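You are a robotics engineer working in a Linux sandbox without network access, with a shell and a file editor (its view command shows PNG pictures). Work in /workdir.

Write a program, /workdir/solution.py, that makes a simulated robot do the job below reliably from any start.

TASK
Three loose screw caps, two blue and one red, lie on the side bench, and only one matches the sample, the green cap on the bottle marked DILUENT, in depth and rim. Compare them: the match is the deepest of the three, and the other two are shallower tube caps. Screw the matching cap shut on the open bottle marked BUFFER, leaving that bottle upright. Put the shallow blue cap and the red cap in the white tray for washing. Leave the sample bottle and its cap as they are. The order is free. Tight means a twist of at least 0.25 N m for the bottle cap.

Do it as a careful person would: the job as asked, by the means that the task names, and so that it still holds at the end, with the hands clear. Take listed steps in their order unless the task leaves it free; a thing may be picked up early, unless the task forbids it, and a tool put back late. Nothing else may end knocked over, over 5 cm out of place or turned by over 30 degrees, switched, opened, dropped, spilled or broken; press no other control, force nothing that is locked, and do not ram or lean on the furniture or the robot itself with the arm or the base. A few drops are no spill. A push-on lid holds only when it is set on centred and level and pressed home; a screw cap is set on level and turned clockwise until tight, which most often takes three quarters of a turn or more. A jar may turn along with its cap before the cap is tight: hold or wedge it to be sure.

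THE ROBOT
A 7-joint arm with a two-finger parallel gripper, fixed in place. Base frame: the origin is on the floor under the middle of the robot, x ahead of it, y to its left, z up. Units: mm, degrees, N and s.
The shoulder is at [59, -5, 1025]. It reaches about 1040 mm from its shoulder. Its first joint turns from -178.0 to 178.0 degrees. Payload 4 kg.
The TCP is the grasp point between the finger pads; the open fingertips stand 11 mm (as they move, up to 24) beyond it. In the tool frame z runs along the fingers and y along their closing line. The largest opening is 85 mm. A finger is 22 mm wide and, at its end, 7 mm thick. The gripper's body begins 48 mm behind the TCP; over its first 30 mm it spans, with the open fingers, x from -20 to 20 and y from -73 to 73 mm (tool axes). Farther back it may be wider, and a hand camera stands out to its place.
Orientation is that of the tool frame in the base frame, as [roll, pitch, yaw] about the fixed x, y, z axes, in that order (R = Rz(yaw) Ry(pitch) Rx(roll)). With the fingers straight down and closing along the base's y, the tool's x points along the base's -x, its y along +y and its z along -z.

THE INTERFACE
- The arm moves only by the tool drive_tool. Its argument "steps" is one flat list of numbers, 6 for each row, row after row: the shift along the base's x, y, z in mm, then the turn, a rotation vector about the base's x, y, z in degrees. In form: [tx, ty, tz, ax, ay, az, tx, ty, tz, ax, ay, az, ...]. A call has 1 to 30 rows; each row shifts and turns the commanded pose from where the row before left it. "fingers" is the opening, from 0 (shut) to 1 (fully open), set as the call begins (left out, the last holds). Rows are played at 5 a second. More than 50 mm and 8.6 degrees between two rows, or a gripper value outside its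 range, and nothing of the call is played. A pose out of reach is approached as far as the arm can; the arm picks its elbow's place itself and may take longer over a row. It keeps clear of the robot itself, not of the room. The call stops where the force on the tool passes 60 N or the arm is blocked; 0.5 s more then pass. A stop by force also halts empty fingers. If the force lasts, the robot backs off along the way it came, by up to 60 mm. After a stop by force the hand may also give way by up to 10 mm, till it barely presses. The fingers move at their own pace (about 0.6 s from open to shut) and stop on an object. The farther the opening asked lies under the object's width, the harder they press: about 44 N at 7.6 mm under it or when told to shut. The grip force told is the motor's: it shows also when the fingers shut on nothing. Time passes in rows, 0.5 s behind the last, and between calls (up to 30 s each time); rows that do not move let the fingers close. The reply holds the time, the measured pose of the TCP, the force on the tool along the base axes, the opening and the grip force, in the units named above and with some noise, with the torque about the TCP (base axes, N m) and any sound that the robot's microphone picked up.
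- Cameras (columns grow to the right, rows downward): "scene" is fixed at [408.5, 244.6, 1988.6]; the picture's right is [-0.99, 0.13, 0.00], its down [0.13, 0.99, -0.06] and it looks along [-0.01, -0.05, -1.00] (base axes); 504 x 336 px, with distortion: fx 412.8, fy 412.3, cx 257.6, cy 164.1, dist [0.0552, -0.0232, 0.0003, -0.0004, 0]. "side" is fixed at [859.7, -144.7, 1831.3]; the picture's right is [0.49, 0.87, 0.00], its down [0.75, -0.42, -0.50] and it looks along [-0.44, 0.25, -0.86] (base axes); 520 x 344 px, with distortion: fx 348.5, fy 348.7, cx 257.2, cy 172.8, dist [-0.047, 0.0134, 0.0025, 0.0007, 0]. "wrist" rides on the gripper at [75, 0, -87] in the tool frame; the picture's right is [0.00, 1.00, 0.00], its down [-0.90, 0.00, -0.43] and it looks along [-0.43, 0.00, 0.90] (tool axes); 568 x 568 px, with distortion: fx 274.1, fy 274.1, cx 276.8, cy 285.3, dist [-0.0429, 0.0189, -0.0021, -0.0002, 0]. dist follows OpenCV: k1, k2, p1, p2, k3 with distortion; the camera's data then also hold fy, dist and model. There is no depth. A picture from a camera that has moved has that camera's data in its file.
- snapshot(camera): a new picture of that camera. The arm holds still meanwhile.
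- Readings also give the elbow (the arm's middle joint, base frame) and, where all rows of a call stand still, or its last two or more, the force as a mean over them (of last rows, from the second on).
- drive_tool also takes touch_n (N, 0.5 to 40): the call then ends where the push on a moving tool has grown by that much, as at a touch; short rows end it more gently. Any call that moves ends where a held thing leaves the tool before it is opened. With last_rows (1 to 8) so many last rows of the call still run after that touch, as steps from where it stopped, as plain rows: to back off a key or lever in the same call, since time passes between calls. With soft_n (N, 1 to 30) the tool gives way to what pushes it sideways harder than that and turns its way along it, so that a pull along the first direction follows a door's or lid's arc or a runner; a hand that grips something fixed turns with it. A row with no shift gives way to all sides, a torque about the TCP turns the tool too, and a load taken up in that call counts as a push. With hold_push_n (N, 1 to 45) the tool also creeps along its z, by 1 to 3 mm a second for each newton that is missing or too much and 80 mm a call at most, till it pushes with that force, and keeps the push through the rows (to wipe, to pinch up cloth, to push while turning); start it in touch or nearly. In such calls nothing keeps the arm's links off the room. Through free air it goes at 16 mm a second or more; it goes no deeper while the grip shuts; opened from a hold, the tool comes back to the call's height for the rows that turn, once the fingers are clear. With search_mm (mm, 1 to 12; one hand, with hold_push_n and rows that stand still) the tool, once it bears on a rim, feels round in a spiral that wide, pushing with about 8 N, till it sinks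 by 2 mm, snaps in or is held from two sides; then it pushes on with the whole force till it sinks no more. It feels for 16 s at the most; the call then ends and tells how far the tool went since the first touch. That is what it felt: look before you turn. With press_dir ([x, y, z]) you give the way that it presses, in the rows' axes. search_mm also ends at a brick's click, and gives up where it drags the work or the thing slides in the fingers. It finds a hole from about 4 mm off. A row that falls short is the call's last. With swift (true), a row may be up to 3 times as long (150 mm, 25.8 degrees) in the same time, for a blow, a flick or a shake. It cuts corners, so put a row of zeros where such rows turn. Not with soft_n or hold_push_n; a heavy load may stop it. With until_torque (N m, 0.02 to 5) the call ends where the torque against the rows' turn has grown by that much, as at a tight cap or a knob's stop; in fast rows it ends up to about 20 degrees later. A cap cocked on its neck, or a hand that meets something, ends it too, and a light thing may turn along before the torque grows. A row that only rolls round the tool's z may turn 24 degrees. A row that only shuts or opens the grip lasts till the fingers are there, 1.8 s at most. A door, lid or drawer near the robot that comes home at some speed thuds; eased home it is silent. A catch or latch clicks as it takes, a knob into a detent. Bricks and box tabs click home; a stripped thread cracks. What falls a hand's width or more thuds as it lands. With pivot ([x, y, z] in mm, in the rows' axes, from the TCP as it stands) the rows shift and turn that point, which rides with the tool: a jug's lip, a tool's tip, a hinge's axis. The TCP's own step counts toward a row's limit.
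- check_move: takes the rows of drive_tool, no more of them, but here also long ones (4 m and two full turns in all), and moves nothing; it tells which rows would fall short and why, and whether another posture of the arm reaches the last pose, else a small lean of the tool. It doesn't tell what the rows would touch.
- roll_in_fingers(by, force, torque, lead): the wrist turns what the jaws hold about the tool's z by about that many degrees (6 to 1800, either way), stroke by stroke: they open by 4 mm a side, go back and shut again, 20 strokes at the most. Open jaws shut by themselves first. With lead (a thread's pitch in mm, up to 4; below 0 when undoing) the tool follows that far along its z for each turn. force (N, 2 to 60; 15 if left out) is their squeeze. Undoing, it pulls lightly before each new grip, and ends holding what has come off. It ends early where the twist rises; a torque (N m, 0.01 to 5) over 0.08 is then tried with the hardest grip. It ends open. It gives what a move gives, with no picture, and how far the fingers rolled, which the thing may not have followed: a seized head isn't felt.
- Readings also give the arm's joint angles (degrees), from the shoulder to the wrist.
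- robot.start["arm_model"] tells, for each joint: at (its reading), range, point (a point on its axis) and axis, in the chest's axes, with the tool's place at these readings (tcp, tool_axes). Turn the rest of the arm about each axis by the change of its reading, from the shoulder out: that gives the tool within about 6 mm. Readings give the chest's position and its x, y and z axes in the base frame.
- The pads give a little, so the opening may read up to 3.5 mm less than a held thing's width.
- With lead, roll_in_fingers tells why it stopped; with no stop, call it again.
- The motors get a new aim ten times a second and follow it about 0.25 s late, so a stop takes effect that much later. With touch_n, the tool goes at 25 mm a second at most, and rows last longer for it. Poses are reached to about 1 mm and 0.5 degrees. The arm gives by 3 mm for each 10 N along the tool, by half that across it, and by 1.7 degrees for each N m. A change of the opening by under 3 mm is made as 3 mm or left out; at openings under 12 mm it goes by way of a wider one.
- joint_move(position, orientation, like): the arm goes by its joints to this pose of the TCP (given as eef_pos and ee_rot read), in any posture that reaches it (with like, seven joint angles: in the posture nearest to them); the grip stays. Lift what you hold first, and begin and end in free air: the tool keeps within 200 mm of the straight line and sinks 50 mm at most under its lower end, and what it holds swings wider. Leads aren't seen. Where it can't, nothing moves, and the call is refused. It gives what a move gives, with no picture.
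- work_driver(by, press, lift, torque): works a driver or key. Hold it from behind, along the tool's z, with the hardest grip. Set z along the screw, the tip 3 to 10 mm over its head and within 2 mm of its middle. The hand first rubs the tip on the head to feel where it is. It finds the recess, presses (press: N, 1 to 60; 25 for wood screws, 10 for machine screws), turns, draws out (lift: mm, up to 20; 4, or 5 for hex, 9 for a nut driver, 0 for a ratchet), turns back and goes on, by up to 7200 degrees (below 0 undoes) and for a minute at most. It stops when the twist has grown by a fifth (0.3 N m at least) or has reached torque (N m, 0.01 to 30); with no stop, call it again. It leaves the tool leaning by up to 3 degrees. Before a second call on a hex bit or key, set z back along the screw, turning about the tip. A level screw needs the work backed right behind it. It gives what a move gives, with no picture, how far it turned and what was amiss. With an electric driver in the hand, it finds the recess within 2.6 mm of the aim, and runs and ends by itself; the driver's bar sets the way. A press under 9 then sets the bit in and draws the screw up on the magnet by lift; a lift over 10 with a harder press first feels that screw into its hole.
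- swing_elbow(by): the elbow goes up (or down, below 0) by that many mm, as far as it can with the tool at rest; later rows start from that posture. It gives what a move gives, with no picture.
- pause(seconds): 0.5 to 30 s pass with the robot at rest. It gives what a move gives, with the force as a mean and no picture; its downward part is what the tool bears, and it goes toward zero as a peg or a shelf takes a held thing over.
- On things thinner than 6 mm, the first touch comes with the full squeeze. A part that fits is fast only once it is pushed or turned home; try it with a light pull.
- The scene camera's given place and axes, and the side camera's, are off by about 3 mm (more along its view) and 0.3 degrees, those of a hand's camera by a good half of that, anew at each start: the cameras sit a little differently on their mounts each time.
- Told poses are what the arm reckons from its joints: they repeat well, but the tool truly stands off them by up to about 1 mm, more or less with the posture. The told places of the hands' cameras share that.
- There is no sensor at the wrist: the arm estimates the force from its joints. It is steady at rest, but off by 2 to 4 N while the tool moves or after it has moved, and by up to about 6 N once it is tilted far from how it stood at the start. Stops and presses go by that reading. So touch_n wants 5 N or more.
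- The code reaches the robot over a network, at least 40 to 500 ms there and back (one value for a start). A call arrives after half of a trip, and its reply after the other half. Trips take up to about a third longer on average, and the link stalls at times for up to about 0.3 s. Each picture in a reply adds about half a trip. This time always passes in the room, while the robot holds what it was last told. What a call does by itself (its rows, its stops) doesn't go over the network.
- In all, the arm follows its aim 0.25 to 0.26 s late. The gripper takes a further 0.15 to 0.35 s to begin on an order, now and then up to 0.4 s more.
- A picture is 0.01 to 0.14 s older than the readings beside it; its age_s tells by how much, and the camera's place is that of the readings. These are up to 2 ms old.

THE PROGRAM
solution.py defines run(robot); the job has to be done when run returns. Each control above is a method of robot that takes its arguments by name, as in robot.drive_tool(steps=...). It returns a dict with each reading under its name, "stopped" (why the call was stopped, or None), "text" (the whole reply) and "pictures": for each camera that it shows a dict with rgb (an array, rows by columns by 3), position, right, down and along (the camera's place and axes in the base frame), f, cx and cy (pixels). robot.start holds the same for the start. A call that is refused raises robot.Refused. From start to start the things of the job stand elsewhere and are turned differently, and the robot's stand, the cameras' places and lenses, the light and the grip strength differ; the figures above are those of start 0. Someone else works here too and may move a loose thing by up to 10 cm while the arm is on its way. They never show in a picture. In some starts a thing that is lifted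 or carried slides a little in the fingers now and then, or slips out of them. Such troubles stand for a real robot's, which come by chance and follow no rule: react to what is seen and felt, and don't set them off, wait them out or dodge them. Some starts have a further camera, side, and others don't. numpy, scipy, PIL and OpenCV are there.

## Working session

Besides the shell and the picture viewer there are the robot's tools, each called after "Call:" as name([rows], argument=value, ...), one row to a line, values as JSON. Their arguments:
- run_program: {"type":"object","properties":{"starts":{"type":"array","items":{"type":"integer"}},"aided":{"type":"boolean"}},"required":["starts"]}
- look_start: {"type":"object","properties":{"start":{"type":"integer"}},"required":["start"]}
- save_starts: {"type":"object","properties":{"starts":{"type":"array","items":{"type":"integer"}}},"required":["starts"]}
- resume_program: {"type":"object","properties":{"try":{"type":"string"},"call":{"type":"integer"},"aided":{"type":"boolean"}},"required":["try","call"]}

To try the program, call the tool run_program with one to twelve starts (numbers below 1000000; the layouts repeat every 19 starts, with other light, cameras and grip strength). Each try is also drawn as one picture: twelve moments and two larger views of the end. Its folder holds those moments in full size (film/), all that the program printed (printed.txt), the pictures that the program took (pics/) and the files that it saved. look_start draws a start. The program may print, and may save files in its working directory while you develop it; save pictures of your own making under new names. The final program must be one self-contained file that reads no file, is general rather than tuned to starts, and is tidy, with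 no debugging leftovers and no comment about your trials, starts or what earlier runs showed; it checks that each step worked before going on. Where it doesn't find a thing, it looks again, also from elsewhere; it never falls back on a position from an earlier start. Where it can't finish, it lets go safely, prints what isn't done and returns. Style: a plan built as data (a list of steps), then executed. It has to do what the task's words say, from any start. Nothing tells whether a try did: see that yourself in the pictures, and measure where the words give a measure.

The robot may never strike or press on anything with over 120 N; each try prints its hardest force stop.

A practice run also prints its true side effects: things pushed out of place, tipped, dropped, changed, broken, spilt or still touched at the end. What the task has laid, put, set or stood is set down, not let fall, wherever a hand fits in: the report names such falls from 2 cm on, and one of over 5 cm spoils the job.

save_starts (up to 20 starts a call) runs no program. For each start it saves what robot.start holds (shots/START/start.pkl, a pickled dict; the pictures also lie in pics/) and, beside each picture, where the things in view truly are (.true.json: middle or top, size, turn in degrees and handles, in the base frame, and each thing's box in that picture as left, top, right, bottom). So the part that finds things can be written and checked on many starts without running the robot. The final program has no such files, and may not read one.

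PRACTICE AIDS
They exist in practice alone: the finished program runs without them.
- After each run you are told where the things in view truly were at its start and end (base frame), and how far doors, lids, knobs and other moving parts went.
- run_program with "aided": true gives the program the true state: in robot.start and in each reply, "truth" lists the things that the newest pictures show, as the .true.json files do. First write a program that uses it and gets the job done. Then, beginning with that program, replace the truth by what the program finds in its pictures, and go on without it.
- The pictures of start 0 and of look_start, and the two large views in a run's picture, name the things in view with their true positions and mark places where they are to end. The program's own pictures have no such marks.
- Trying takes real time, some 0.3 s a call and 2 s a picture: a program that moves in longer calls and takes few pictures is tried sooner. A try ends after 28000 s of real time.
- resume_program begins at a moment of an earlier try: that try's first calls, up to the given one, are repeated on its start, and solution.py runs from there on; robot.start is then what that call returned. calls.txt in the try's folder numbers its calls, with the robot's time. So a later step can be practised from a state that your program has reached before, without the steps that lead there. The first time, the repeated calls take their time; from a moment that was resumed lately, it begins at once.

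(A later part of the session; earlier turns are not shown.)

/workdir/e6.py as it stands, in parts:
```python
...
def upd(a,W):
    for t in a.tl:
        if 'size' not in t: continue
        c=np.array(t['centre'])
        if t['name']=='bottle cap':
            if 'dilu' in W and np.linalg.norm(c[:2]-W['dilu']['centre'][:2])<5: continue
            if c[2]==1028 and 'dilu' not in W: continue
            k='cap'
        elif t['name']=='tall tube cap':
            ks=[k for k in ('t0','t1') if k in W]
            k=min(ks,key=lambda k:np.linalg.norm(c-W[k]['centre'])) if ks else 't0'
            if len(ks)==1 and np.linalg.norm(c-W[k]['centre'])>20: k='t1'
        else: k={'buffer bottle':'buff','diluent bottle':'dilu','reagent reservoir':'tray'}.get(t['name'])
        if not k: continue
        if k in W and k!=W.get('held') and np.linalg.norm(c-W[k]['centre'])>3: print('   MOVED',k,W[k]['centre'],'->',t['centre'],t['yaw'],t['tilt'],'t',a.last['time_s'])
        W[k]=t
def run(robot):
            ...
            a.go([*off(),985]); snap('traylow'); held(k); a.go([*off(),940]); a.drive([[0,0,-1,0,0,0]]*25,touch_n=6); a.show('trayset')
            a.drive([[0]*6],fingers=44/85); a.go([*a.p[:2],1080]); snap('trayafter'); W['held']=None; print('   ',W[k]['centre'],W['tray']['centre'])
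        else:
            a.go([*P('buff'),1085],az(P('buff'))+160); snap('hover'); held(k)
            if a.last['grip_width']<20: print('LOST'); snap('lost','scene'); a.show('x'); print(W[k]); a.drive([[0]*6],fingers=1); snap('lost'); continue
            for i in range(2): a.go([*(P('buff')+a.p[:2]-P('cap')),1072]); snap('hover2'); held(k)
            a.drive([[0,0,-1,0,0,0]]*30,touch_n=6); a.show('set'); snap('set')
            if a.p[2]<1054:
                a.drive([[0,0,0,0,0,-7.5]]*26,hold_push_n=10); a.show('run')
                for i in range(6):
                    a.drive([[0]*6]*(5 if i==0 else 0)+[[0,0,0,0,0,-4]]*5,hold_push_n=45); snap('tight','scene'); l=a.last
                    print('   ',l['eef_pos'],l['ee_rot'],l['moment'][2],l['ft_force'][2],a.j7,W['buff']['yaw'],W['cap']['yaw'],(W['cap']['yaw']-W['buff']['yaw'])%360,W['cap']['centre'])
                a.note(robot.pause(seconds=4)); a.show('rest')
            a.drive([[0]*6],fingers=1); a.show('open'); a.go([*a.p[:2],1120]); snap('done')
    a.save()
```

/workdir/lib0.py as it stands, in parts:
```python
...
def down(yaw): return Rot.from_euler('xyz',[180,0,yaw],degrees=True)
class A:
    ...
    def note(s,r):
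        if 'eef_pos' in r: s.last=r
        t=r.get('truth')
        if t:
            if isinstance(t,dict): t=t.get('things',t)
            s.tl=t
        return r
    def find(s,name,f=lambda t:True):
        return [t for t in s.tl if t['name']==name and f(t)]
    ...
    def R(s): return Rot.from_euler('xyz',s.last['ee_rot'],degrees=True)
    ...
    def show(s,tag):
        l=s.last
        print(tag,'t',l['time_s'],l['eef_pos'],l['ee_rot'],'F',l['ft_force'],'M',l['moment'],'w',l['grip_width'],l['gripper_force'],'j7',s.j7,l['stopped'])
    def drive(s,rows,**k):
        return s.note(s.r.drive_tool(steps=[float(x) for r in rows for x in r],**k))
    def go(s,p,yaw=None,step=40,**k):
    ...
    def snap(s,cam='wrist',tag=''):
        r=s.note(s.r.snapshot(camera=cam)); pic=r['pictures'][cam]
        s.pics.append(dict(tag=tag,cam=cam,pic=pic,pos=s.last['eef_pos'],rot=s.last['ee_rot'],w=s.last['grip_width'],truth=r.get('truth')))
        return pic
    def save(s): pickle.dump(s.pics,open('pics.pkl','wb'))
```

```bash
cd /workdir; cat $(ls -d runs/* | tail -1)/printed.txt | cut -c1-230
```

```text
s [386.2, 333.6, 1046.3] [-179.7, -0.2, 10.6] F [-1.2, 0.4, 10.2] M [-0.21, -0.2, 0.03] w 34.4 [387.0, 334.0, 967.0] 100.0 0 1029.0 rel 211.0 None
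light [386.8, 333.4, 1046.1] [-179.5, -0.1, -14.3] F [-1.8, 2.2, 9.3] M [-0.31, -0.25, 0.08] w 34.4 [388.0, 334.0, 967.0] 98.0 0 1029.0 rel 188.0 None
light [386.7, 333.5, 1045.9] [-179.4, 0.0, -39.4] F [-3.4, 0.2, 8.9] M [0.01, -0.42, -0.02] w 34.4 [388.0, 334.0, 967.0] 98.0 1 1029.0 rel 163.0 None
light [387.6, 332.0, 1045.6] [-179.5, -0.3, -64.1] F [-0.7, -1.5, 11.1] M [-0.38, -0.05, 0.04] w 34.4 [389.0, 331.0, 967.0] 86.0 0 1029.0 rel 150.0 None
light [386.8, 332.4, 1045.6] [-179.7, 0.2, -89.3] F [-2.2, 0.4, 8.0] M [-0.3, -0.04, 0.05] w 34.4 [387.0, 331.0, 966.0] 63.0 0 1029.0 rel 148.0 None
up [386.0, 332.3, 1069.4] [179.9, 0.0, -89.4] F [-1.8, 0.3, 0.2] M [-0.1, -0.2, 0.03] w 50.8 [387.0, 331.0, 966.0] 63.0 0 1029.0 rel 148.0 None
over [386.9, 330.7, 1065.6] [-179.8, 0.0, 90.7] F [-2.1, 0.5, 1.0] M [-0.07, -0.32, 0.0] w 19.6 [387.0, 331.0, 966.0] 63.0 0 1029.0 rel 148.0 None
touch [386.9, 330.6, 1060.8] [-179.8, 0.0, 90.7] F [0.0, 0.0, -0.9] M [0.05, 0.01, -0.01] w 19.6 [387.0, 331.0, 966.0] 63.0 0 1029.0 rel 148.0 stopped in row 14: the force on the tool changed by as much 
push [386.0, 331.2, 1059.7] [179.2, -0.5, 90.9] F [-7.5, -4.1, 44.9] M [-0.4, 0.0, -0.08] w 22.9 [388.0, 332.0, 966.0] 63.0 0 1029.0 rel 148.0 None
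level [386.7, 331.5, 1060.0] [179.9, -0.3, 90.7] F [-6.5, -5.7, 46.2] M [-0.11, -0.13, -0.07] w 17.3 [388.0, 332.0, 966.0] 63.0 0 1029.0 rel 148.0 None
level [387.2, 331.9, 1059.7] [-179.9, 0.0, 90.9] F [-4.9, -2.1, 43.3] M [-0.29, 0.1, -0.04] w 23.6 [388.0, 332.0, 966.0] 63.0 0 1029.0 rel 148.0 None
turn [387.1, 332.5, 1059.2] [-179.8, -0.2, 80.9] F [-4.8, -3.2, 44.4] M [-0.17, -0.01, 0.16] w 25.2 [388.0, 333.0, 966.0] 61.0 0 1029.0 rel 141.0 None
turn [386.8, 333.6, 1060.1] [-179.7, -0.6, 71.1] F [-3.9, -1.4, 49.0] M [-0.3, -0.02, 0.12] w 16.4 [388.0, 334.0, 966.0] 56.0 0 1028.0 rel 136.0 None
turn [387.7, 334.3, 1060.1] [-179.5, -0.7, 61.3] F [-5.5, -0.2, 46.3] M [-0.36, -0.21, 0.12] w 17.6 [389.0, 335.0, 966.0] 49.0 0 1028.0 rel 134.0 None
turn [388.7, 334.5, 1057.9] [-178.9, -0.8, 51.3] F [-1.1, 0.1, 44.8] M [-0.28, 0.1, 0.18] w 30.1 [390.0, 335.0, 966.0] 40.0 0 1028.0 rel 134.0 None
turn [389.1, 333.7, 1058.6] [-178.6, -0.9, 41.4] F [-2.4, 1.2, 42.5] M [-0.23, -0.01, 0.19] w 26.8 [390.0, 335.0, 966.0] 31.0 0 1028.0 rel 134.0 None
turn [389.5, 333.2, 1059.9] [-178.3, -0.6, 31.2] F [-3.0, -0.8, 46.2] M [-0.34, -0.29, 0.22] w 16.4 [390.0, 335.0, 966.0] 23.0 0 1028.0 rel 134.0 None
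rest [389.2, 333.6, 1057.7] [-178.4, -0.6, 30.7] F [-2.7, -1.2, 42.7] M [-0.04, -0.14, 0.05] w 29.2 [390.0, 335.0, 966.0] 22.0 0 1028.0 rel 135.0 None
off [387.3, 331.4, 1066.3] [-178.8, 0.7, 30.6] F [-2.1, 0.5, -0.7] M [-0.18, -0.32, -0.01] w 19.6 [390.0, 335.0, 966.0] 22.0 0 1029.0 rel 135.0 stopped in row 12: the held thing left the tool; the command
```

```bash
cd /workdir; sed -n 100,110p runs/012_start1/calls.txt
cat > e7.py <<'E'
def st(a,tag,pic=True):
    l=a.last; ex=''
    if pic:
        a.snap('wrist'); b=a.find('buffer bottle')[0]; c=min(a.find('bottle cap'),key=lambda t:np.linalg.norm(np.array(t['centre'])-b['centre']))
        ex=(b['centre'],b['yaw'],b['tilt'],'rel',(c['yaw']-b['yaw'])%360)
    print(tag,l['eef_pos'],l['ee_rot'],'F',l['ft_force'],'M',l['moment'],'w',l['grip_width'],l['gripper_force'],*ex,l['stopped'] and l['stopped'][:60])
    return b if pic else None
Wd=0
def run(robot):
    a=A(robot); a.note(robot.pause(seconds=.5)); b=st(a,'s')
    p=[*b['centre'][:2],1068]; a.go(p,a.yaw+180,fingers=Wd/85); a.go(p); st(a,'over')
    a.drive([[0,0,-.8,0,0,0]]*20,touch_n=6); st(a,'touch',0)
    for i in range(6):
        d=np.clip((50-a.last['ft_force'][2])*.28,-5,5); lev=(down(a.yaw)*a.R.inv()).as_rotvec(degrees=True)
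        a.drive([[0,0,-d/3,*(lev/3)]]*3,pivot=[0,0,-23]); st(a,'push',0)
    for i in range(6):
        a.drive([[0,0,0,0,0,-2]]*5); st(a,'turn')
    for i in range(3): a.note(robot.pause(seconds=1.5)); st(a,'rest',0)
    a.drive([[0,0,3,0,0,0]]*12); st(a,'off')
    a.save()
E
cat lib0.py e7.py > solution.py
```

```text
100 147.8 s snapshot
101 149.5 s drive_tool
102 149.7 s snapshot
103 151.4 s drive_tool
104 151.6 s snapshot
105 153.3 s drive_tool
106 154.3 s drive_tool
107 154.5 s snapshot
108 159.8 s drive_tool
109 160.9 s drive_tool
110 161.1 s snapshot
```

Call:
resume_program(try="runs/012_start1", call=106, aided=true)

```text
start 1: the program ran to its end; ended at 195 s after 29 calls; force stops 0; side effects: none; picture: runs/013_start1/film.png
truly, at the start (base frame, mm): buffer bottle middle [385.0, 332.0, 966.0], turned 111.0 degrees; tall tube cap middle [559.0, 148.0, 906.0], turned -135.0 degrees; reagent reservoir middle [275.0, 507.0, 921.0], turned 62.0 degrees; tall tube cap middle [559.0, 262.0, 906.0], turned -135.0 degrees; diluent bottle middle [665.0, 119.0, 966.0], turned 33.0 degrees; bottle cap middle [445.0, 290.0, 908.0], turned -135.0 degrees; bottle cap middle [665.0, 119.0, 1028.0], turned 33.0 degrees; stirrer plate stir dial middle [579.0, 331.0, 950.0], turned to 0.0 degrees (shut 0.0, open 180.0); stirrer plate heat dial middle [515.0, 395.0, 950.0], turned to 270.0 degrees (shut 270.0, open 0.0)
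truly, at the end (base frame, mm): buffer bottle middle [386.0, 334.0, 966.0], turned 56.0 degrees; tall tube cap middle [283.0, 529.0, 910.0], turned 160.0 degrees; reagent reservoir middle [273.0, 508.0, 921.0], turned 63.0 degrees; tall tube cap middle [559.0, 262.0, 906.0], turned -135.0 degrees; diluent bottle middle [665.0, 119.0, 966.0], turned 33.0 degrees; bottle cap middle [386.0, 334.0, 1029.0], turned -162.0 degrees; stirrer plate heat dial middle [515.0, 395.0, 950.0], turned to 270.0 degrees (shut 270.0, open 0.0); stirrer plate stir dial middle [579.0, 331.0, 950.0], turned to 0.0 degrees (shut 0.0, open 180.0); tall tube middle [392.0, 583.0, 959.0], turned -135.0 degrees; stirrer plate middle [647.0, 463.0, 950.0], turned -45.0 degrees; tall tube stand middle [354.0, 622.0, 925.0], turned -135.0 degrees; bottle cap middle [665.0, 119.0, 1028.0], turned 33.0 degrees; tall tube middle [315.0, 661.0, 959.0], turned -135.0 degrees; conical flask middle [502.0, 686.0, 972.0], turned -45.0 degrees; sponge middle [120.0, 615.0, 916.0]
truly, parts that move: stirrer plate stir dial turns from 0 (shut) to 180 (open) degrees: 0 at the start, 0 to 0 on the way, 0 at the end; stirrer plate heat dial turns from 270 (shut) to 0 (open) degrees: 270 at the start, 270 to 270 on the way, 270 at the end
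s [385.9, 332.2, 1069.1] [179.8, -0.1, -89.4] F [-1.9, 0.2, 0.4] M [-0.09, -0.2, 0.02] w 50.8 0.0 [387.0, 331.0, 966.0] 63.0 0 rel 148.0 None
over [386.5, 331.2, 1067.6] [180.0, 0.1, 90.7] F [-1.4, 0.7, -0.9] M [-0.16, -0.3, 0.03] w 0.0 17.1 [387.0, 331.0, 966.0] 63.0 0 rel 148.0 None
touch [386.5, 331.4, 1060.8] [180.0, 0.1, 90.7] F [-2.0, -0.1, -0.3] M [-0.03, -0.26, 0.08] w 0.0 11.0 stopped in row 14: the force on the tool changed by as much 
push [386.6, 331.4, 1060.5] [179.8, -0.1, 90.7] F [-2.6, -0.9, 7.8] M [-0.07, -0.26, 0.07] w 0.0 10.9 None
push [386.6, 331.6, 1060.4] [179.8, -0.2, 90.7] F [-3.4, -1.9, 15.8] M [-0.12, -0.23, 0.07] w 0.0 11.1 None
push [386.9, 331.8, 1060.3] [179.9, -0.2, 90.7] F [-4.4, -2.8, 24.2] M [-0.24, -0.25, 0.09] w 0.0 10.8 None
push [387.1, 332.0, 1060.1] [179.7, -0.3, 90.7] F [-5.3, -3.6, 32.5] M [-0.32, -0.21, 0.08] w 0.0 10.9 None
push [387.3, 332.1, 1059.9] [179.7, -0.1, 90.7] F [-6.2, -3.3, 39.9] M [-0.34, -0.3, 0.03] w 0.0 11.2 None
push [387.7, 332.1, 1059.8] [-179.8, -0.2, 90.7] F [-5.7, -3.2, 45.4] M [-0.43, -0.27, 0.01] w 0.0 11.3 None
turn [387.6, 332.9, 1059.8] [-179.7, -0.1, 81.2] F [-5.0, -3.3, 44.9] M [-0.28, -0.17, 0.17] w 0.0 10.9 [388.0, 333.0, 966.0] 61.0 0 rel 143.0 None
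turn [388.5, 332.9, 1059.8] [-179.7, -0.3, 71.1] F [-3.5, -0.6, 42.2] M [-0.61, -0.13, 0.19] w 0.0 11.0 [387.0, 333.0, 966.0] 59.0 0 rel 143.0 None
turn [389.6, 332.6, 1060.0] [-179.5, -0.8, 61.2] F [-2.9, -4.0, 43.8] M [-0.24, -0.24, 0.2] w 0.0 11.2 [387.0, 333.0, 966.0] 59.0 0 rel 142.0 None
turn [390.4, 332.0, 1059.6] [-179.2, -0.9, 51.0] F [-0.2, -3.6, 43.4] M [-0.56, 0.02, 0.18] w 0.0 10.9 [387.0, 333.0, 966.0] 58.0 0 rel 142.0 None
turn [391.6, 331.6, 1059.9] [-178.9, -0.5, 41.0] F [0.4, -3.7, 42.0] M [-0.35, -0.2, 0.1] w 0.0 10.9 [387.0, 334.0, 966.0] 57.0 0 rel 142.0 None
turn [391.9, 331.1, 1059.9] [-178.6, -1.0, 30.8] F [0.7, -5.9, 43.4] M [-0.23, -0.09, 0.17] w 0.0 10.9 [387.0, 334.0, 966.0] 56.0 0 rel 142.0 None
rest [391.8, 331.3, 1059.9] [-178.5, -0.9, 30.6] F [1.2, -4.0, 43.4] M [-0.43, 0.06, 0.05] w 0.0 10.8 None
rest [391.7, 331.4, 1059.9] [-178.5, -0.9, 30.6] F [1.1, -4.0, 43.4] M [-0.39, 0.07, 0.04] w 0.0 11.3 None
rest [391.4, 331.6, 1059.9] [-178.5, -0.9, 30.6] F [-0.6, -3.5, 42.5] M [-0.4, -0.07, 0.05] w 0.0 11.1 None
off [387.2, 331.7, 1068.3] [-178.6, 0.6, 30.7] F [-2.5, -0.3, -1.2] M [0.04, -0.34, -0.11] w 0.0 16.5 [386.0, 334.0, 966.0] 56.0 0 rel 142.0 None
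```

```bash
cd /workdir; cat $(ls -d runs/* | tail -1)/printed.txt | cut -c1-230 | head -12
```

```text
s [385.9, 332.2, 1069.1] [179.8, -0.1, -89.4] F [-1.9, 0.2, 0.4] M [-0.09, -0.2, 0.02] w 50.8 0.0 [387.0, 331.0, 966.0] 63.0 0 rel 148.0 None
over [386.5, 331.2, 1067.6] [180.0, 0.1, 90.7] F [-1.4, 0.7, -0.9] M [-0.16, -0.3, 0.03] w 0.0 17.1 [387.0, 331.0, 966.0] 63.0 0 rel 148.0 None
touch [386.5, 331.4, 1060.8] [180.0, 0.1, 90.7] F [-2.0, -0.1, -0.3] M [-0.03, -0.26, 0.08] w 0.0 11.0 stopped in row 14: the force on the tool changed by as much 
push [386.6, 331.4, 1060.5] [179.8, -0.1, 90.7] F [-2.6, -0.9, 7.8] M [-0.07, -0.26, 0.07] w 0.0 10.9 None
push [386.6, 331.6, 1060.4] [179.8, -0.2, 90.7] F [-3.4, -1.9, 15.8] M [-0.12, -0.23, 0.07] w 0.0 11.1 None
push [386.9, 331.8, 1060.3] [179.9, -0.2, 90.7] F [-4.4, -2.8, 24.2] M [-0.24, -0.25, 0.09] w 0.0 10.8 None
push [387.1, 332.0, 1060.1] [179.7, -0.3, 90.7] F [-5.3, -3.6, 32.5] M [-0.32, -0.21, 0.08] w 0.0 10.9 None
push [387.3, 332.1, 1059.9] [179.7, -0.1, 90.7] F [-6.2, -3.3, 39.9] M [-0.34, -0.3, 0.03] w 0.0 11.2 None
push [387.7, 332.1, 1059.8] [-179.8, -0.2, 90.7] F [-5.7, -3.2, 45.4] M [-0.43, -0.27, 0.01] w 0.0 11.3 None
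turn [387.6, 332.9, 1059.8] [-179.7, -0.1, 81.2] F [-5.0, -3.3, 44.9] M [-0.28, -0.17, 0.17] w 0.0 10.9 [388.0, 333.0, 966.0] 61.0 0 rel 143.0 None
turn [388.5, 332.9, 1059.8] [-179.7, -0.3, 71.1] F [-3.5, -0.6, 42.2] M [-0.61, -0.13, 0.19] w 0.0 11.0 [387.0, 333.0, 966.0] 59.0 0 rel 143.0 None
turn [389.6, 332.6, 1060.0] [-179.5, -0.8, 61.2] F [-2.9, -4.0, 43.8] M [-0.24, -0.24, 0.2] w 0.0 11.2 [387.0, 333.0, 966.0] 59.0 0 rel 142.0 None
```

```bash
cd /workdir; sed -i 's/^Wd=0/Wd=22/' e7.py; cat lib0.py e7.py > solution.py
```

```text
(no output)
```

Call:
resume_program(try="runs/012_start1", call=106, aided=true)

```text
start 1: the program ran to its end; ended at 199 s after 29 calls; force stops 0; side effects: none; picture: runs/014_start1/film.png
truly, at the start (base frame, mm): buffer bottle middle [385.0, 332.0, 966.0], turned 111.0 degrees; tall tube cap middle [559.0, 148.0, 906.0], turned -135.0 degrees; reagent reservoir middle [275.0, 507.0, 921.0], turned 62.0 degrees; tall tube cap middle [559.0, 262.0, 906.0], turned -135.0 degrees; diluent bottle middle [665.0, 119.0, 966.0], turned 33.0 degrees; bottle cap middle [445.0, 290.0, 908.0], turned -135.0 degrees; bottle cap middle [665.0, 119.0, 1028.0], turned 33.0 degrees; stirrer plate stir dial middle [579.0, 331.0, 950.0], turned to 0.0 degrees (shut 0.0, open 180.0); stirrer plate heat dial middle [515.0, 395.0, 950.0], turned to 270.0 degrees (shut 270.0, open 0.0)
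truly, at the end (base frame, mm): buffer bottle middle [390.0, 335.0, 966.0], turned 19.0 degrees; tall tube cap middle [283.0, 529.0, 910.0], turned 160.0 degrees; reagent reservoir middle [273.0, 508.0, 921.0], turned 63.0 degrees; tall tube cap middle [559.0, 262.0, 906.0], turned -135.0 degrees; diluent bottle middle [665.0, 119.0, 966.0], turned 33.0 degrees; bottle cap middle [390.0, 335.0, 1029.0], turned 156.0 degrees; stirrer plate heat dial middle [515.0, 395.0, 950.0], turned to 270.0 degrees (shut 270.0, open 0.0); stirrer plate stir dial middle [579.0, 331.0, 950.0], turned to 0.0 degrees (shut 0.0, open 180.0); tall tube middle [392.0, 583.0, 959.0], turned -135.0 degrees; stirrer plate middle [647.0, 463.0, 950.0], turned -45.0 degrees; tall tube stand middle [354.0, 622.0, 925.0], turned -135.0 degrees; bottle cap middle [665.0, 119.0, 1028.0], turned 33.0 degrees; tall tube middle [315.0, 661.0, 959.0], turned -135.0 degrees; conical flask middle [502.0, 686.0, 972.0], turned -45.0 degrees; sponge middle [120.0, 615.0, 916.0]
truly, parts that move: stirrer plate stir dial turns from 0 (shut) to 180 (open) degrees: 0 at the start, 0 to 0 on the way, 0 at the end; stirrer plate heat dial turns from 270 (shut) to 0 (open) degrees: 270 at the start, 270 to 270 on the way, 270 at the end
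, 332.2, 1069.1] [179.8, -0.1, -89.4] F [-1.9, 0.2, 0.4] M [-0.09, -0.2, 0.02] w 50.8 0.0 [387.0, 331.0, 966.0] 63.0 0 rel 148.0 None
over [386.7, 331.1, 1068.3] [-179.9, -0.3, 90.6] F [-1.8, -0.1, -0.9] M [-0.01, -0.31, 0.05] w 21.6 0.1 [387.0, 331.0, 966.0] 63.0 0 rel 148.0 None
touch [386.6, 331.1, 1061.0] [-179.9, -0.3, 90.7] F [-1.6, 0.8, 1.1] M [-0.14, -0.25, 0.01] w 21.6 0.0 stopped in row 14: the force on the tool changed by as much 
push [386.8, 331.4, 1060.8] [-180.0, 0.1, 90.7] F [-3.2, -0.1, 7.9] M [-0.17, -0.33, 0.01] w 21.6 0.5 None
push [387.0, 331.6, 1060.6] [179.9, 0.0, 90.7] F [-3.8, -1.1, 16.3] M [-0.23, -0.27, 0.01] w 22.3 0.8 None
push [387.1, 331.5, 1060.2] [179.9, -0.3, 90.7] F [-4.0, -2.4, 24.0] M [-0.28, -0.12, 0.01] w 22.9 2.3 None
push [386.7, 331.6, 1060.0] [179.6, -0.4, 90.7] F [-4.0, -4.0, 33.4] M [-0.19, -0.08, 0.03] w 23.9 4.1 None
push [387.4, 332.7, 1060.1] [180.0, 0.1, 90.8] F [-5.6, -4.3, 39.3] M [-0.4, -0.07, 0.06] w 20.9 12.7 None
push [387.2, 332.3, 1059.1] [179.7, -0.1, 90.8] F [-4.4, -3.3, 42.8] M [-0.36, -0.04, 0.01] w 27.5 7.5 None
turn [386.9, 333.1, 1060.2] [179.9, -0.5, 81.2] F [-4.7, -3.9, 42.7] M [-0.34, 0.02, 0.12] w 20.3 5.1 [388.0, 333.0, 966.0] 61.0 0 rel 141.0 None
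turn [387.3, 334.6, 1058.3] [-179.9, -0.6, 71.2] F [-4.7, -1.5, 41.2] M [-0.21, -0.06, 0.2] w 31.1 9.4 [388.0, 335.0, 966.0] 54.0 0 rel 139.0 None
turn [388.2, 334.6, 1059.3] [-179.7, -1.1, 61.2] F [-3.0, 0.6, 42.6] M [-0.21, -0.04, 0.11] w 25.6 6.4 [389.0, 335.0, 966.0] 47.0 0 rel 136.0 None
turn [388.8, 334.2, 1060.1] [-179.7, -1.2, 51.2] F [-3.2, 0.5, 42.0] M [-0.5, -0.18, 0.17] w 18.7 13.5 [390.0, 335.0, 966.0] 38.0 0 rel 136.0 None
turn [389.3, 334.2, 1059.3] [-179.3, -1.2, 41.0] F [-2.5, 0.1, 40.3] M [-0.31, -0.12, 0.12] w 25.2 6.8 [390.0, 335.0, 966.0] 29.0 0 rel 136.0 None
turn [389.0, 333.7, 1060.3] [-178.9, -1.0, 30.9] F [-2.4, -0.1, 42.9] M [-0.36, -0.13, 0.17] w 17.3 9.5 [389.0, 335.0, 966.0] 20.0 0 rel 136.0 None
rest [389.1, 333.7, 1060.3] [-179.0, -1.0, 30.9] F [-3.5, -1.0, 43.3] M [-0.19, -0.21, 0.05] w 16.7 7.6 None
rest [389.6, 333.6, 1058.6] [-178.8, -0.9, 30.9] F [-3.3, -2.1, 41.2] M [0.02, -0.25, 0.03] w 28.1 9.4 None
rest [389.6, 333.7, 1057.8] [-178.8, -0.9, 30.8] F [-3.9, 0.0, 40.6] M [-0.21, -0.32, 0.05] w 30.8 12.3 None
off [386.9, 331.6, 1065.0] [-179.2, 0.7, 30.7] F [-1.7, -0.8, -1.8] M [0.05, -0.23, 0.01] w 22.0 0.1 [390.0, 335.0, 966.0] 19.0 0 rel 137.0 stopped in row 11: the held thing left the tool; the command
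```

```bash
cd /workdir; cat > crop.py <<'E'
import sys,cv2,numpy as np
out=sys.argv[1]; n=int(sys.argv[2]); x0,y0,x1,y1,k=map(int,sys.argv[3].split(',')); ims=[]
for f in sys.argv[4:]:
    im=cv2.resize(cv2.imread(f)[y0:y1,x0:x1],None,fx=k,fy=k,interpolation=cv2.INTER_CUBIC); im=(255*(im/255.)**.7).astype('u1')
    cv2.putText(im,f.split('/')[-1][:-4],(5,16),0,0.5,(0,255,255),1); ims.append(im)
while len(ims)%n: ims.append(np.zeros_like(ims[0]))
cv2.imwrite(out,np.vstack([np.hstack(ims[j:j+n]) for j in range(0,len(ims),n)]))
E
python3 crop.py v/t.png 3 190,260,370,440,2 $(ls runs/014_start1/pics/*wrist.png | tail -7 | head -6)
```

```text
(no output)
```

View /workdir/v/t.png

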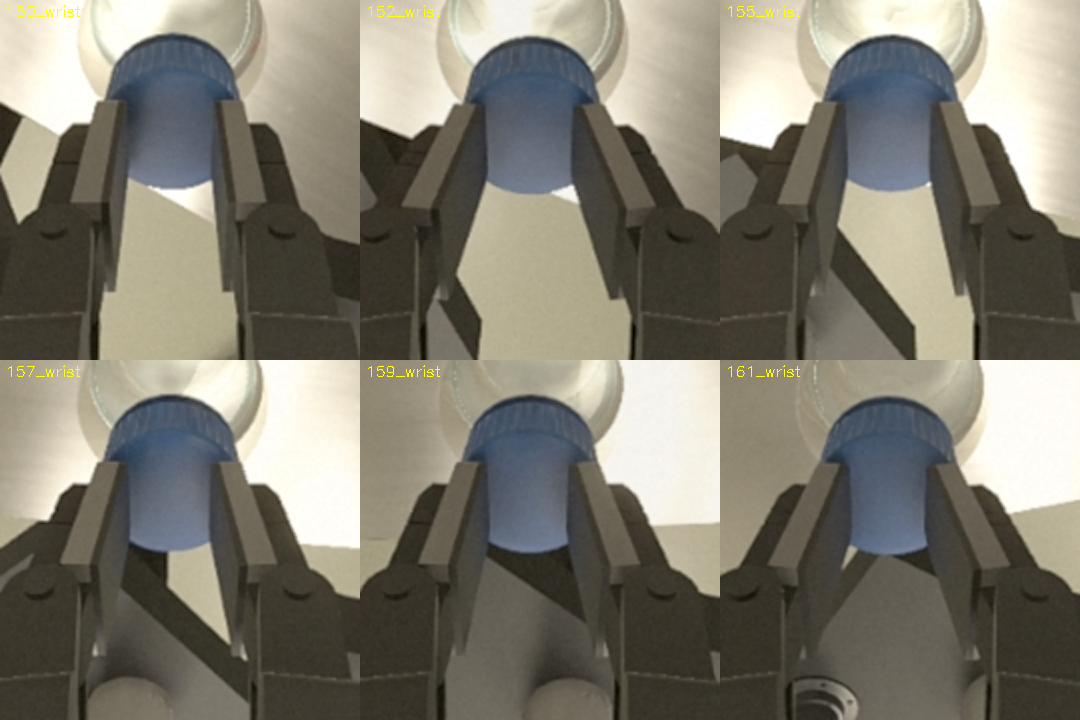

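```bash
cd /workdir; python3 - <<'E'
s=open('e7.py').read()
s=s[:s.index('Wd=')]+'''
def run(robot):
    a=A(robot); a.note(robot.pause(seconds=.5)); b=st(a,'s')
    a.drive([[0]*6],fingers=50/85); a.go([*a.p[:2],1075]); b=st(a,'up')
    p=[*b['centre'][:2],1068]; a.go(p,a.yaw+230,fingers=23/85); 
    v=[]
    for i in range(8): a.drive([[0,0,0,0,0,-4]]*1); v.append(a.last['moment'][2])
    print('free',v,np.mean(v))
    a.go(p); st(a,'over')
    a.drive([[0,0,-.8,0,0,0]]*20,touch_n=6); st(a,'touch',0)
    for F,sp,n in ((42,2,5),(42,8,2),(52,2,5),(52,8,2)):
        for i in range(6):
            e=F-a.last['ft_force'][2]
            if abs(e)<2: break
            d=np.clip(e*.5,-10,10); lev=(down(a.yaw)*a.R.inv()).as_rotvec(degrees=True)
            a.drive([[0,0,-d/3,*(lev/3)]]*3,pivot=[0,0,-23]); st(a,'push',0)
        for i in range(5):
            a.drive([[0,0,0,0,0,-sp]]*n); st(a,f'turn{sp}',i in (2,4))
        a.note(robot.pause(seconds=3)); st(a,'rest',0)
    a.drive([[0,0,3,0,0,0]]*12); st(a,'off')
    a.save()
'''
open('e7.py','w').write(s)
E
cat lib0.py e7.py > solution.py
```

```text
(no output)
```

Call:
resume_program(try="runs/004_start0", call=65, aided=true)

```text
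start 0: the program ran to its end; ended at 162 s after 58 calls; force stops 0; side effects: none; picture: runs/015_start0/film.png
truly, at the start (base frame, mm): buffer bottle middle [428.0, 267.0, 966.0], turned -29.0 degrees; tall tube cap middle [629.0, 78.0, 906.0], turned -135.0 degrees; reagent reservoir middle [298.0, 442.0, 921.0], turned -30.0 degrees; tall tube cap middle [629.0, 191.0, 906.0], turned -135.0 degrees; diluent bottle middle [729.0, -43.0, 966.0], turned -31.0 degrees; bottle cap middle [729.0, -43.0, 1028.0], turned -31.0 degrees; bottle cap middle [516.0, 219.0, 908.0], turned -135.0 degrees
truly, at the end (base frame, mm): buffer bottle middle [437.0, 270.0, 966.0], turned 98.0 degrees; tall tube cap middle [629.0, 78.0, 906.0], turned -135.0 degrees; reagent reservoir middle [298.0, 442.0, 921.0], turned -30.0 degrees; tall tube cap middle [629.0, 191.0, 906.0], turned -135.0 degrees; diluent bottle middle [729.0, -43.0, 966.0], turned -31.0 degrees; bottle cap middle [437.0, 270.0, 1029.0], turned -11.0 degrees; stirrer plate heat dial middle [586.0, 324.0, 950.0], turned to 270.0 degrees (shut 270.0, open 0.0); stirrer plate stir dial middle [649.0, 261.0, 950.0], turned to 0.0 degrees (shut 0.0, open 180.0); tall tube middle [463.0, 513.0, 959.0], turned -135.0 degrees; tall tube stand middle [424.0, 552.0, 925.0], turned -135.0 degrees; stirrer plate middle [717.0, 392.0, 950.0], turned -45.0 degrees; tall tube middle [385.0, 591.0, 959.0], turned -135.0 degrees; conical flask middle [573.0, 615.0, 972.0], turned -45.0 degrees; sponge middle [191.0, 545.0, 916.0]; bottle cap middle [729.0, -43.0, 1028.0], turned -31.0 degrees
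truly, parts that move: stirrer plate heat dial turns from 270 (shut) to 0 (open) degrees: 270 at the start, 270 to 270 on the way, 270 at the end; stirrer plate stir dial turns from 0 (shut) to 180 (open) degrees: 0 at the start, 0 to 0 on the way, 0 at the end
[432.0, 270.0, 966.0] -104.0 0 rel 254.0 None
turn8 [430.2, 269.0, 1059.7] [179.7, -1.4, 44.6] F [-0.4, -3.2, 39.4] M [-0.06, 0.37, 0.23] w 21.2 4.9 None
turn8 [430.8, 268.7, 1060.0] [179.9, -1.6, 28.6] F [-0.6, -1.6, 38.7] M [-0.13, 0.31, 0.18] w 21.2 4.7 [433.0, 269.0, 966.0] -136.0 0 rel 254.0 None
rest [430.8, 268.8, 1060.0] [-180.0, -1.6, 28.3] F [-0.5, -1.6, 38.6] M [-0.15, 0.29, 0.05] w 21.2 5.4 None
push [431.1, 269.2, 1059.8] [179.9, -0.8, 28.2] F [0.2, -3.2, 48.3] M [-0.15, 0.25, 0.0] w 21.6 6.2 None
push [432.2, 269.3, 1059.6] [-179.8, 0.1, 28.2] F [-1.5, -3.1, 53.0] M [-0.29, 0.08, 0.03] w 21.6 5.4 None
turn2 [431.8, 270.2, 1059.4] [-179.8, -0.1, 18.7] F [-2.6, -1.8, 52.2] M [-0.35, 0.06, 0.42] w 21.6 5.5 None
turn2 [432.0, 270.6, 1059.4] [-179.4, -0.2, 8.9] F [0.5, -0.6, 49.8] M [-0.09, 0.02, 0.26] w 22.0 7.4 None
turn2 [433.2, 270.3, 1059.4] [-179.1, 0.1, -1.1] F [-0.4, -1.3, 51.8] M [-0.32, -0.07, 0.38] w 22.0 7.8 [435.0, 271.0, 966.0] -163.0 0 rel 252.0 None
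turn2 [433.3, 269.9, 1059.4] [-178.9, 0.1, -11.1] F [-0.6, -2.6, 50.6] M [-0.23, 0.02, 0.26] w 22.3 8.6 None
turn2 [432.7, 269.1, 1059.4] [-178.4, 0.0, -21.1] F [0.9, -2.1, 50.3] M [-0.32, 0.17, 0.28] w 22.7 10.8 [435.0, 270.0, 966.0] 178.0 0 rel 251.0 None
rest [432.8, 269.4, 1059.4] [-178.6, 0.2, -21.7] F [0.8, -2.6, 50.0] M [-0.25, 0.09, 0.02] w 22.3 9.9 None
push [433.0, 270.1, 1059.3] [-179.4, -0.1, -21.8] F [0.3, -1.5, 49.8] M [-0.03, 0.17, -0.1] w 22.0 6.7 None
push [433.2, 270.5, 1059.2] [-179.8, 0.1, -21.8] F [0.2, -1.2, 52.7] M [-0.06, 0.04, -0.09] w 21.6 6.3 None
turn8 [433.1, 271.6, 1059.3] [-179.6, 0.4, -36.9] F [-0.9, -0.7, 51.9] M [0.04, 0.0, 0.22] w 22.0 7.3 None
turn8 [434.2, 271.2, 1059.5] [-179.3, 1.0, -53.2] F [1.7, -0.5, 52.3] M [-0.16, -0.15, 0.43] w 22.3 8.3 None
turn8 [434.8, 270.0, 1059.4] [-179.3, 1.6, -69.3] F [0.6, -0.5, 51.5] M [-0.49, -0.26, 0.27] w 22.3 9.3 [437.0, 270.0, 966.0] 131.0 0 rel 250.0 None
turn8 [435.0, 269.9, 1059.4] [-179.2, 2.0, -85.5] F [1.8, -2.0, 51.5] M [-0.5, 0.05, 0.26] w 22.3 9.0 None
turn8 [434.8, 269.2, 1059.5] [-179.5, 2.5, -101.2] F [2.4, -2.0, 51.2] M [-0.56, 0.0, 0.28] w 22.0 8.5 [437.0, 269.0, 966.0] 99.0 0 rel 251.0 None
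rest [434.8, 269.3, 1059.5] [-179.6, 2.5, -101.8] F [2.0, -2.0, 51.6] M [-0.54, 0.02, -0.02] w 22.0 7.5 None
off [431.5, 267.9, 1060.9] [178.9, 1.9, -101.9] F [-0.4, -1.2, 0.7] M [0.16, -0.05, -0.04] w 23.8 0.1 [437.0, 270.0, 966.0] 98.0 0 rel 251.0 stopped in row 11: the held thing left the tool; the command
```

```bash
cd /workdir; cat $(ls -d runs/* | tail -1)/printed.txt | cut -c1-200 | head -24
```

```text
s [429.4, 266.8, 1046.9] [-179.6, 0.0, -39.5] F [0.7, -1.0, 13.9] M [-0.22, 0.27, -0.06] w 34.6 44.0 [430.0, 267.0, 966.0] -32.0 0 rel 277.0 None
up [427.6, 266.8, 1066.6] [179.7, 0.1, -39.6] F [0.4, -1.7, -0.9] M [0.21, 0.16, -0.13] w 50.0 0.1 [429.0, 267.0, 966.0] -32.0 0 rel 277.0 None
free [-0.02, -0.03, -0.05, -0.08, 0.04, -0.04, -0.05, -0.2] -0.05375
over [428.6, 266.6, 1068.6] [179.7, -0.1, 158.3] F [0.2, -1.7, 0.0] M [0.18, 0.04, -0.19] w 23.0 0.0 [429.0, 267.0, 966.0] -32.0 0 rel 277.0 None
touch [428.6, 267.3, 1060.5] [179.8, -0.1, 158.3] F [0.9, -1.6, 1.8] M [0.24, 0.22, 0.01] w 23.0 0.0 stopped in row 15: the force on the tool changed by as much 
push [428.4, 267.7, 1060.0] [179.9, 0.5, 158.3] F [0.9, -2.1, 19.9] M [0.16, 0.18, -0.05] w 23.0 1.0 None
push [428.8, 267.9, 1059.7] [180.0, 0.2, 158.2] F [-2.1, -2.7, 37.2] M [-0.21, 0.04, 0.03] w 24.1 3.1 None
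push [428.7, 267.5, 1059.8] [179.6, 0.1, 158.1] F [-2.1, -4.4, 42.5] M [-0.27, 0.22, 0.08] w 22.7 12.5 None
turn2 [428.9, 267.7, 1059.7] [179.8, -0.1, 148.6] F [-2.1, -5.2, 42.0] M [-0.23, 0.14, 0.05] w 22.7 11.8 None
turn2 [428.6, 267.7, 1059.6] [179.5, -0.1, 138.6] F [-2.7, -5.0, 40.9] M [-0.24, 0.2, 0.15] w 22.7 10.9 None
turn2 [428.3, 269.2, 1059.7] [179.5, -0.5, 128.7] F [-2.8, -2.8, 40.9] M [-0.25, 0.18, 0.3] w 22.3 9.1 [429.0, 270.0, 966.0] -41.0 0 rel 257.0 None
turn2 [428.8, 269.5, 1059.8] [179.1, -0.6, 118.9] F [-1.7, 0.1, 39.5] M [-0.39, 0.2, 0.2] w 22.0 7.6 None
turn2 [429.9, 269.3, 1059.8] [179.1, -0.4, 109.0] F [0.0, -0.6, 40.3] M [-0.29, 0.24, 0.18] w 21.6 6.7 [431.0, 270.0, 966.0] -58.0 0 rel 255.0 None
rest [430.0, 269.3, 1059.8] [179.3, -0.5, 108.4] F [-0.7, -0.5, 40.2] M [-0.31, 0.14, 0.0] w 21.6 6.4 None
turn8 [429.9, 268.6, 1059.6] [179.1, -0.6, 92.8] F [-0.6, -2.5, 39.8] M [-0.04, 0.13, 0.07] w 21.6 6.1 None
turn8 [430.1, 268.7, 1059.7] [179.5, -1.1, 76.6] F [-1.5, -2.0, 39.6] M [-0.26, 0.08, 0.1] w 21.2 6.0 None
turn8 [430.0, 269.0, 1059.7] [179.6, -1.3, 61.0] F [-1.9, -1.8, 40.3] M [-0.11, 0.3, 0.2] w 21.2 5.3 [432.0, 270.0, 966.0] -104.0 0 rel 254.0 None
turn8 [430.2, 269.0, 1059.7] [179.7, -1.4, 44.6] F [-0.4, -3.2, 39.4] M [-0.06, 0.37, 0.23] w 21.2 4.9 None
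turn8 [430.8, 268.7, 1060.0] [179.9, -1.6, 28.6] F [-0.6, -1.6, 38.7] M [-0.13, 0.31, 0.18] w 21.2 4.7 [433.0, 269.0, 966.0] -136.0 0 rel 254.0 None
rest [430.8, 268.8, 1060.0] [-180.0, -1.6, 28.3] F [-0.5, -1.6, 38.6] M [-0.15, 0.29, 0.05] w 21.2 5.4 None
push [431.1, 269.2, 1059.8] [179.9, -0.8, 28.2] F [0.2, -3.2, 48.3] M [-0.15, 0.25, 0.0] w 21.6 6.2 None
push [432.2, 269.3, 1059.6] [-179.8, 0.1, 28.2] F [-1.5, -3.1, 53.0] M [-0.29, 0.08, 0.03] w 21.6 5.4 None
turn2 [431.8, 270.2, 1059.4] [-179.8, -0.1, 18.7] F [-2.6, -1.8, 52.2] M [-0.35, 0.06, 0.42] w 21.6 5.5 None
turn2 [432.0, 270.6, 1059.4] [-179.4, -0.2, 8.9] F [0.5, -0.6, 49.8] M [-0.09, 0.02, 0.26] w 22.0 7.4 None
```

```bash
cd /workdir; head -22 runs/011_start1/printed.txt | cut -c1-170; echo; head -8 runs/011_start3/printed.txt | cut -c1-170; python3 - <<'E'
import pickle
P=pickle.load(open('runs/011_start1/pics.pkl','rb'))
for q in P:
    if q['tag'] in('grip','lift','tray','traylow'): print(q['tag'],q['pos'],q['rot'],q['w'],[(t['centre'],t['tilt']) for t in q['truth'] if 'cap' in t['name'] and abs(t['centre'][0]-q['pos'][0])<5])
E
```

```text
   held t0 [ 0.3 -0.2 20.7] tilt 0 w 36.0 20.9 None
   held t0 [ 0.7 -0.5 20. ] tilt 0 w 36.0 20.5 None
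   MOVED t1 [559.0, 262.0, 906.0] -> [264.0, 487.0, 1058.0] 164.0 0 t 75.4
   held t0 [-60.6 365.4 176.2] tilt 0 w 36.0 20.3 None
   MOVED t1 [264.0, 487.0, 1058.0] -> [264.0, 485.0, 962.0] 164.0 0 t 77.1
   held t0 [-60.8 365.1  77.6] tilt 0 w 36.0 20.4 None
trayset t 81.9 [264.3, 485.9, 932.5] [179.9, 0.0, 62.4] F [-1.7, 1.2, 0.1] M [-0.26, -0.24, 0.0] w 36.0 20.4 j7 -9.3 stopped in row 13: the force on the tool changed by a
   MOVED t1 [264.0, 485.0, 962.0] -> [265.0, 486.0, 910.0] 163.0 0 t 84.8
    [559.0, 262.0, 906.0] [275.0, 507.0, 921.0]
   held t1 [-0.1 -0.1 16.9] tilt 0 w 36.0 20.8 None
   held t1 [ 0.   0.  16.3] tilt 0 w 36.0 20.7 None
   held t1 [-0.4  0.  16.8] tilt 0 w 36.0 20.9 None
   held t1 [-0.3  0.  17.2] tilt 0 w 36.0 20.7 None
trayset t 102.9 [283.2, 529.5, 926.9] [-179.9, 0.0, 63.2] F [-2.1, 0.9, -0.3] M [-0.21, -0.32, 0.09] w 36.0 20.3 j7 -8.6 stopped in row 19: the force on the tool changed 
    [283.0, 529.0, 910.0] [273.0, 508.0, 921.0]
   held cap [ 0.8 -0.2 18.9] tilt 0 w 34.4 20.8 None
   held cap [ 0.8 -0.2 16.5] tilt 0 w 34.4 20.6 None
   held cap [ 0.7 -0.5 16.6] tilt 0 w 34.4 20.7 None
   held cap [ 1.2 -0.6 17.3] tilt 0 w 34.4 20.9 None
   held cap [ 1.4 -0.2 17.2] tilt 0 w 34.4 20.6 None
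set t 136.5 [385.8, 332.6, 1048.1] [-179.7, -0.2, -154.4] F [-1.9, 0.1, 1.7] M [-0.03, -0.17, 0.09] w 34.4 20.4 j7 146.3 stopped in row 27: the force on the tool changed 
run t 142.6 [386.2, 333.2, 1046.2] [-179.5, -0.2, 10.6] F [-1.7, 0.8, 9.5] M [-0.14, -0.24, 0.06] w 34.4 21.0 j7 -33.9 None

   held t0 [ 1.1 -0.  20.4] tilt 0 w 35.8 28.2 None
   held t0 [ 1.2 -0.2 20.6] tilt 1 w 35.8 27.8 None
   MOVED t1 [594.0, 156.0, 906.0] -> [279.0, 460.0, 1059.0] 90.0 0 t 83.9
   held t0 [-435.5  -21.6  174.4] tilt 0 w 35.8 27.8 None
   MOVED t1 [279.0, 460.0, 1059.0] -> [279.0, 461.0, 965.0] 90.0 0 t 85.7
   held t0 [-436.7  -21.4   79.5] tilt 0 w 35.8 27.6 None
trayset t 91.1 [279.5, 461.3, 930.4] [180.0, 0.1, 138.7] F [-1.1, -0.8, 1.9] M [0.21, -0.05, 0.24] w 35.8 28.0 j7 50.4 stopped in row 15: the force on the tool changed by
   MOVED t1 [279.0, 461.0, 965.0] -> [278.0, 462.0, 910.0] 90.0 0 t 94.8
grip [558.4, 147.8, 926.7] [-180.0, -0.2, 126.3] 36.0 [([558.0, 148.0, 906.0], 0), ([559.0, 262.0, 906.0], 0)]
lift [557.9, 147.7, 1079.0] [-179.9, -0.2, 126.3] 36.0 [([557.0, 148.0, 1059.0], 0), ([559.0, 262.0, 906.0], 0)]
tray [263.5, 486.6, 1080.6] [179.8, 0.3, 62.3] 36.0 [([264.0, 487.0, 1058.0], 0)]
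traylow [264.2, 485.3, 985.0] [-179.8, -0.1, 62.3] 36.0 [([264.0, 485.0, 962.0], 0)]
grip [265.1, 486.1, 926.9] [180.0, 0.0, 67.3] 36.0 [([265.0, 486.0, 910.0], 0)]
lift [265.0, 486.0, 1079.3] [-179.9, 0.1, 67.3] 36.0 [([265.0, 486.0, 1063.0], 0)]
tray [284.2, 529.4, 1079.8] [-179.9, 0.0, 63.2] 36.0 [([284.0, 529.0, 1063.0], 0)]
traylow [284.1, 529.2, 985.2] [-179.9, -0.1, 63.2] 36.0 [([284.0, 529.0, 968.0], 0)]
grip [444.5, 290.7, 926.9] [-179.8, 0.0, -73.3] 34.4 [([445.0, 290.0, 908.0], 0)]
lift [445.5, 289.7, 1080.5] [-179.8, 0.0, -73.3] 34.4 [([446.0, 289.0, 1064.0], 0)]
```

View /workdir/runs/011_start3/film.png

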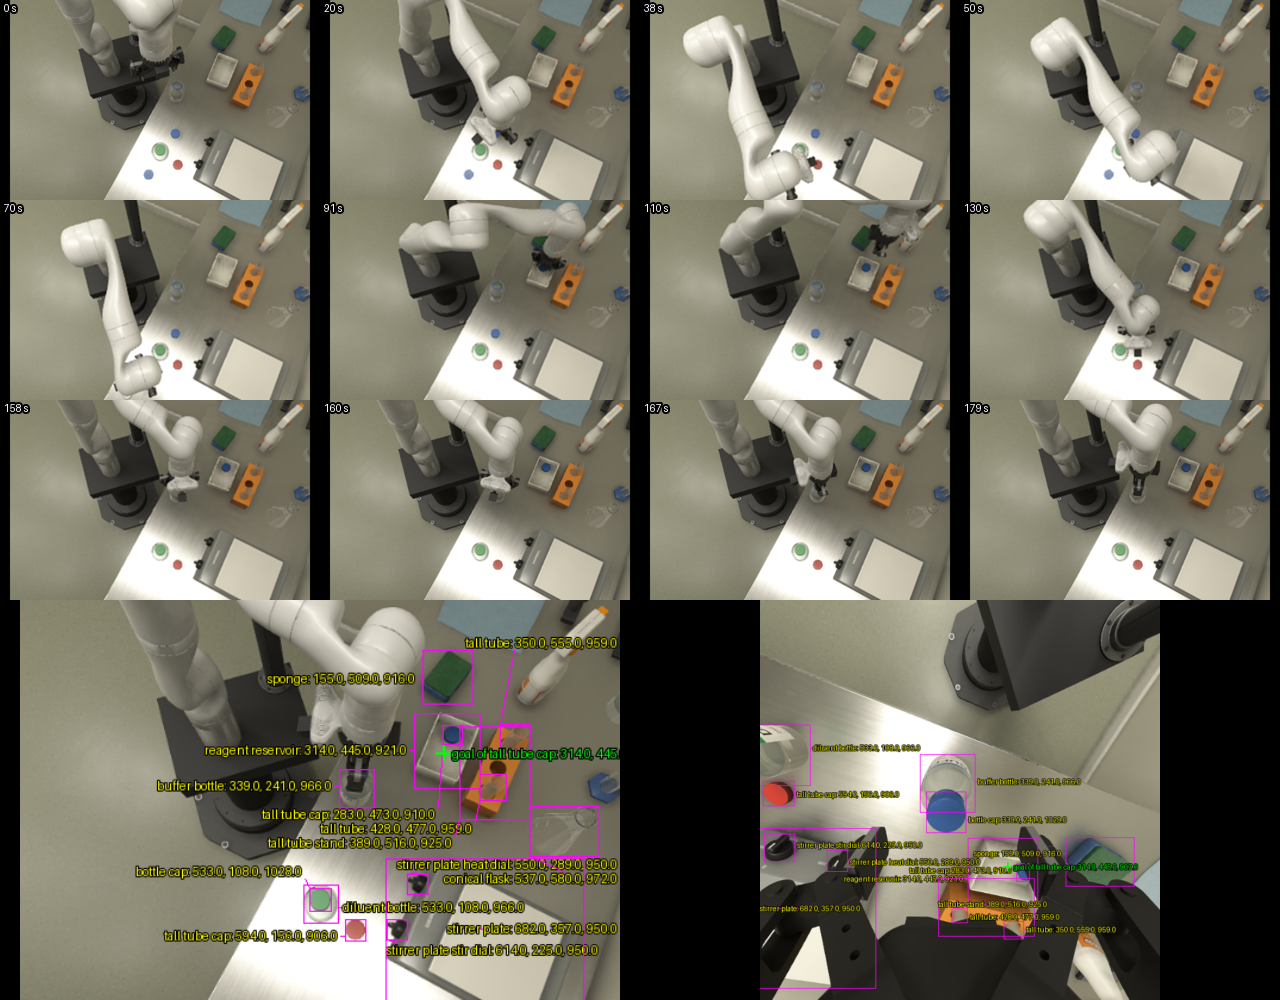

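```bash
cd /workdir; python3 - <<'E'
s=open('e6.py').read()
s="import builtins\n_L=open('log.txt','w')\ndef print(*a): builtins.print(*a,file=_L,flush=True)\n"+s
s=s.replace("""            if len(ks)==1 and""","""            if W.get('held') in ('t0','t1'):
                o='t1' if W['held']=='t0' else 't0'
                k=o if np.linalg.norm(c-W[o]['centre'])<3 else W['held']
            if len(ks)==1 and""")
i=s.index("                a.drive([[0,0,0,0,0,-7.5]]*26"); j=s.index("            a.drive([[0]*6],fingers=1); a.show('open')")
s=s[:i]+'''                rel=lambda:print('    rel',(W['cap']['yaw']-W['buff']['yaw'])%360,W['buff']['yaw'],W['buff']['centre'],W['cap']['centre'],W['cap']['tilt'])
                rel(); a.drive([[0,0,-3,0,0,0]]*2+[[0,0,-.085,0,0,-7.7]]*28); a.drive([[0,0,-.085,0,0,-7.7]]*8); a.show('run'); snap('run'); rel()
                a.drive([[0,0,3,0,0,0]]*2); a.drive([[0]*6],fingers=50/85); a.go([*a.p[:2],1085]); a.go([*a.p[:2],1085]); snap('capped')
                p=[*P('cap'),1068]; a.go(p,a.yaw+150,fingers=22/85); a.go(p); snap('tips')
                a.drive([[0,0,-.8,0,0,0]]*20,touch_n=6); a.show('touch')
                for i in range(7):
                    e=52-a.last['ft_force'][2]
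                    if abs(e)<2: break
                    d=np.clip(e*.45,-10,10); lev=(down(a.yaw)*a.R.inv()).as_rotvec(degrees=True)
                    a.drive([[0,0,-d/3,*(lev/3)]]*3,pivot=[0,0,-23])
                a.show('pressed')
                for i in range(6):
                    a.drive([[0,0,0,0,0,-3]]*3); a.show('tw')
                a.note(robot.pause(seconds=4)); a.show('rest'); snap('tight'); rel()
                for i in range(3): a.go([*a.p[:2],1085])
'''+s[j:]
s=s.replace("a.go([*a.p[:2],1120]); snap('done')","a.go([*a.p[:2],1120]); snap('done'); print(W['cap'],W['buff'])")
open('e6.py','w').write(s)
E
cat lib0.py e6.py > solution.py
```

```text
(no output)
```

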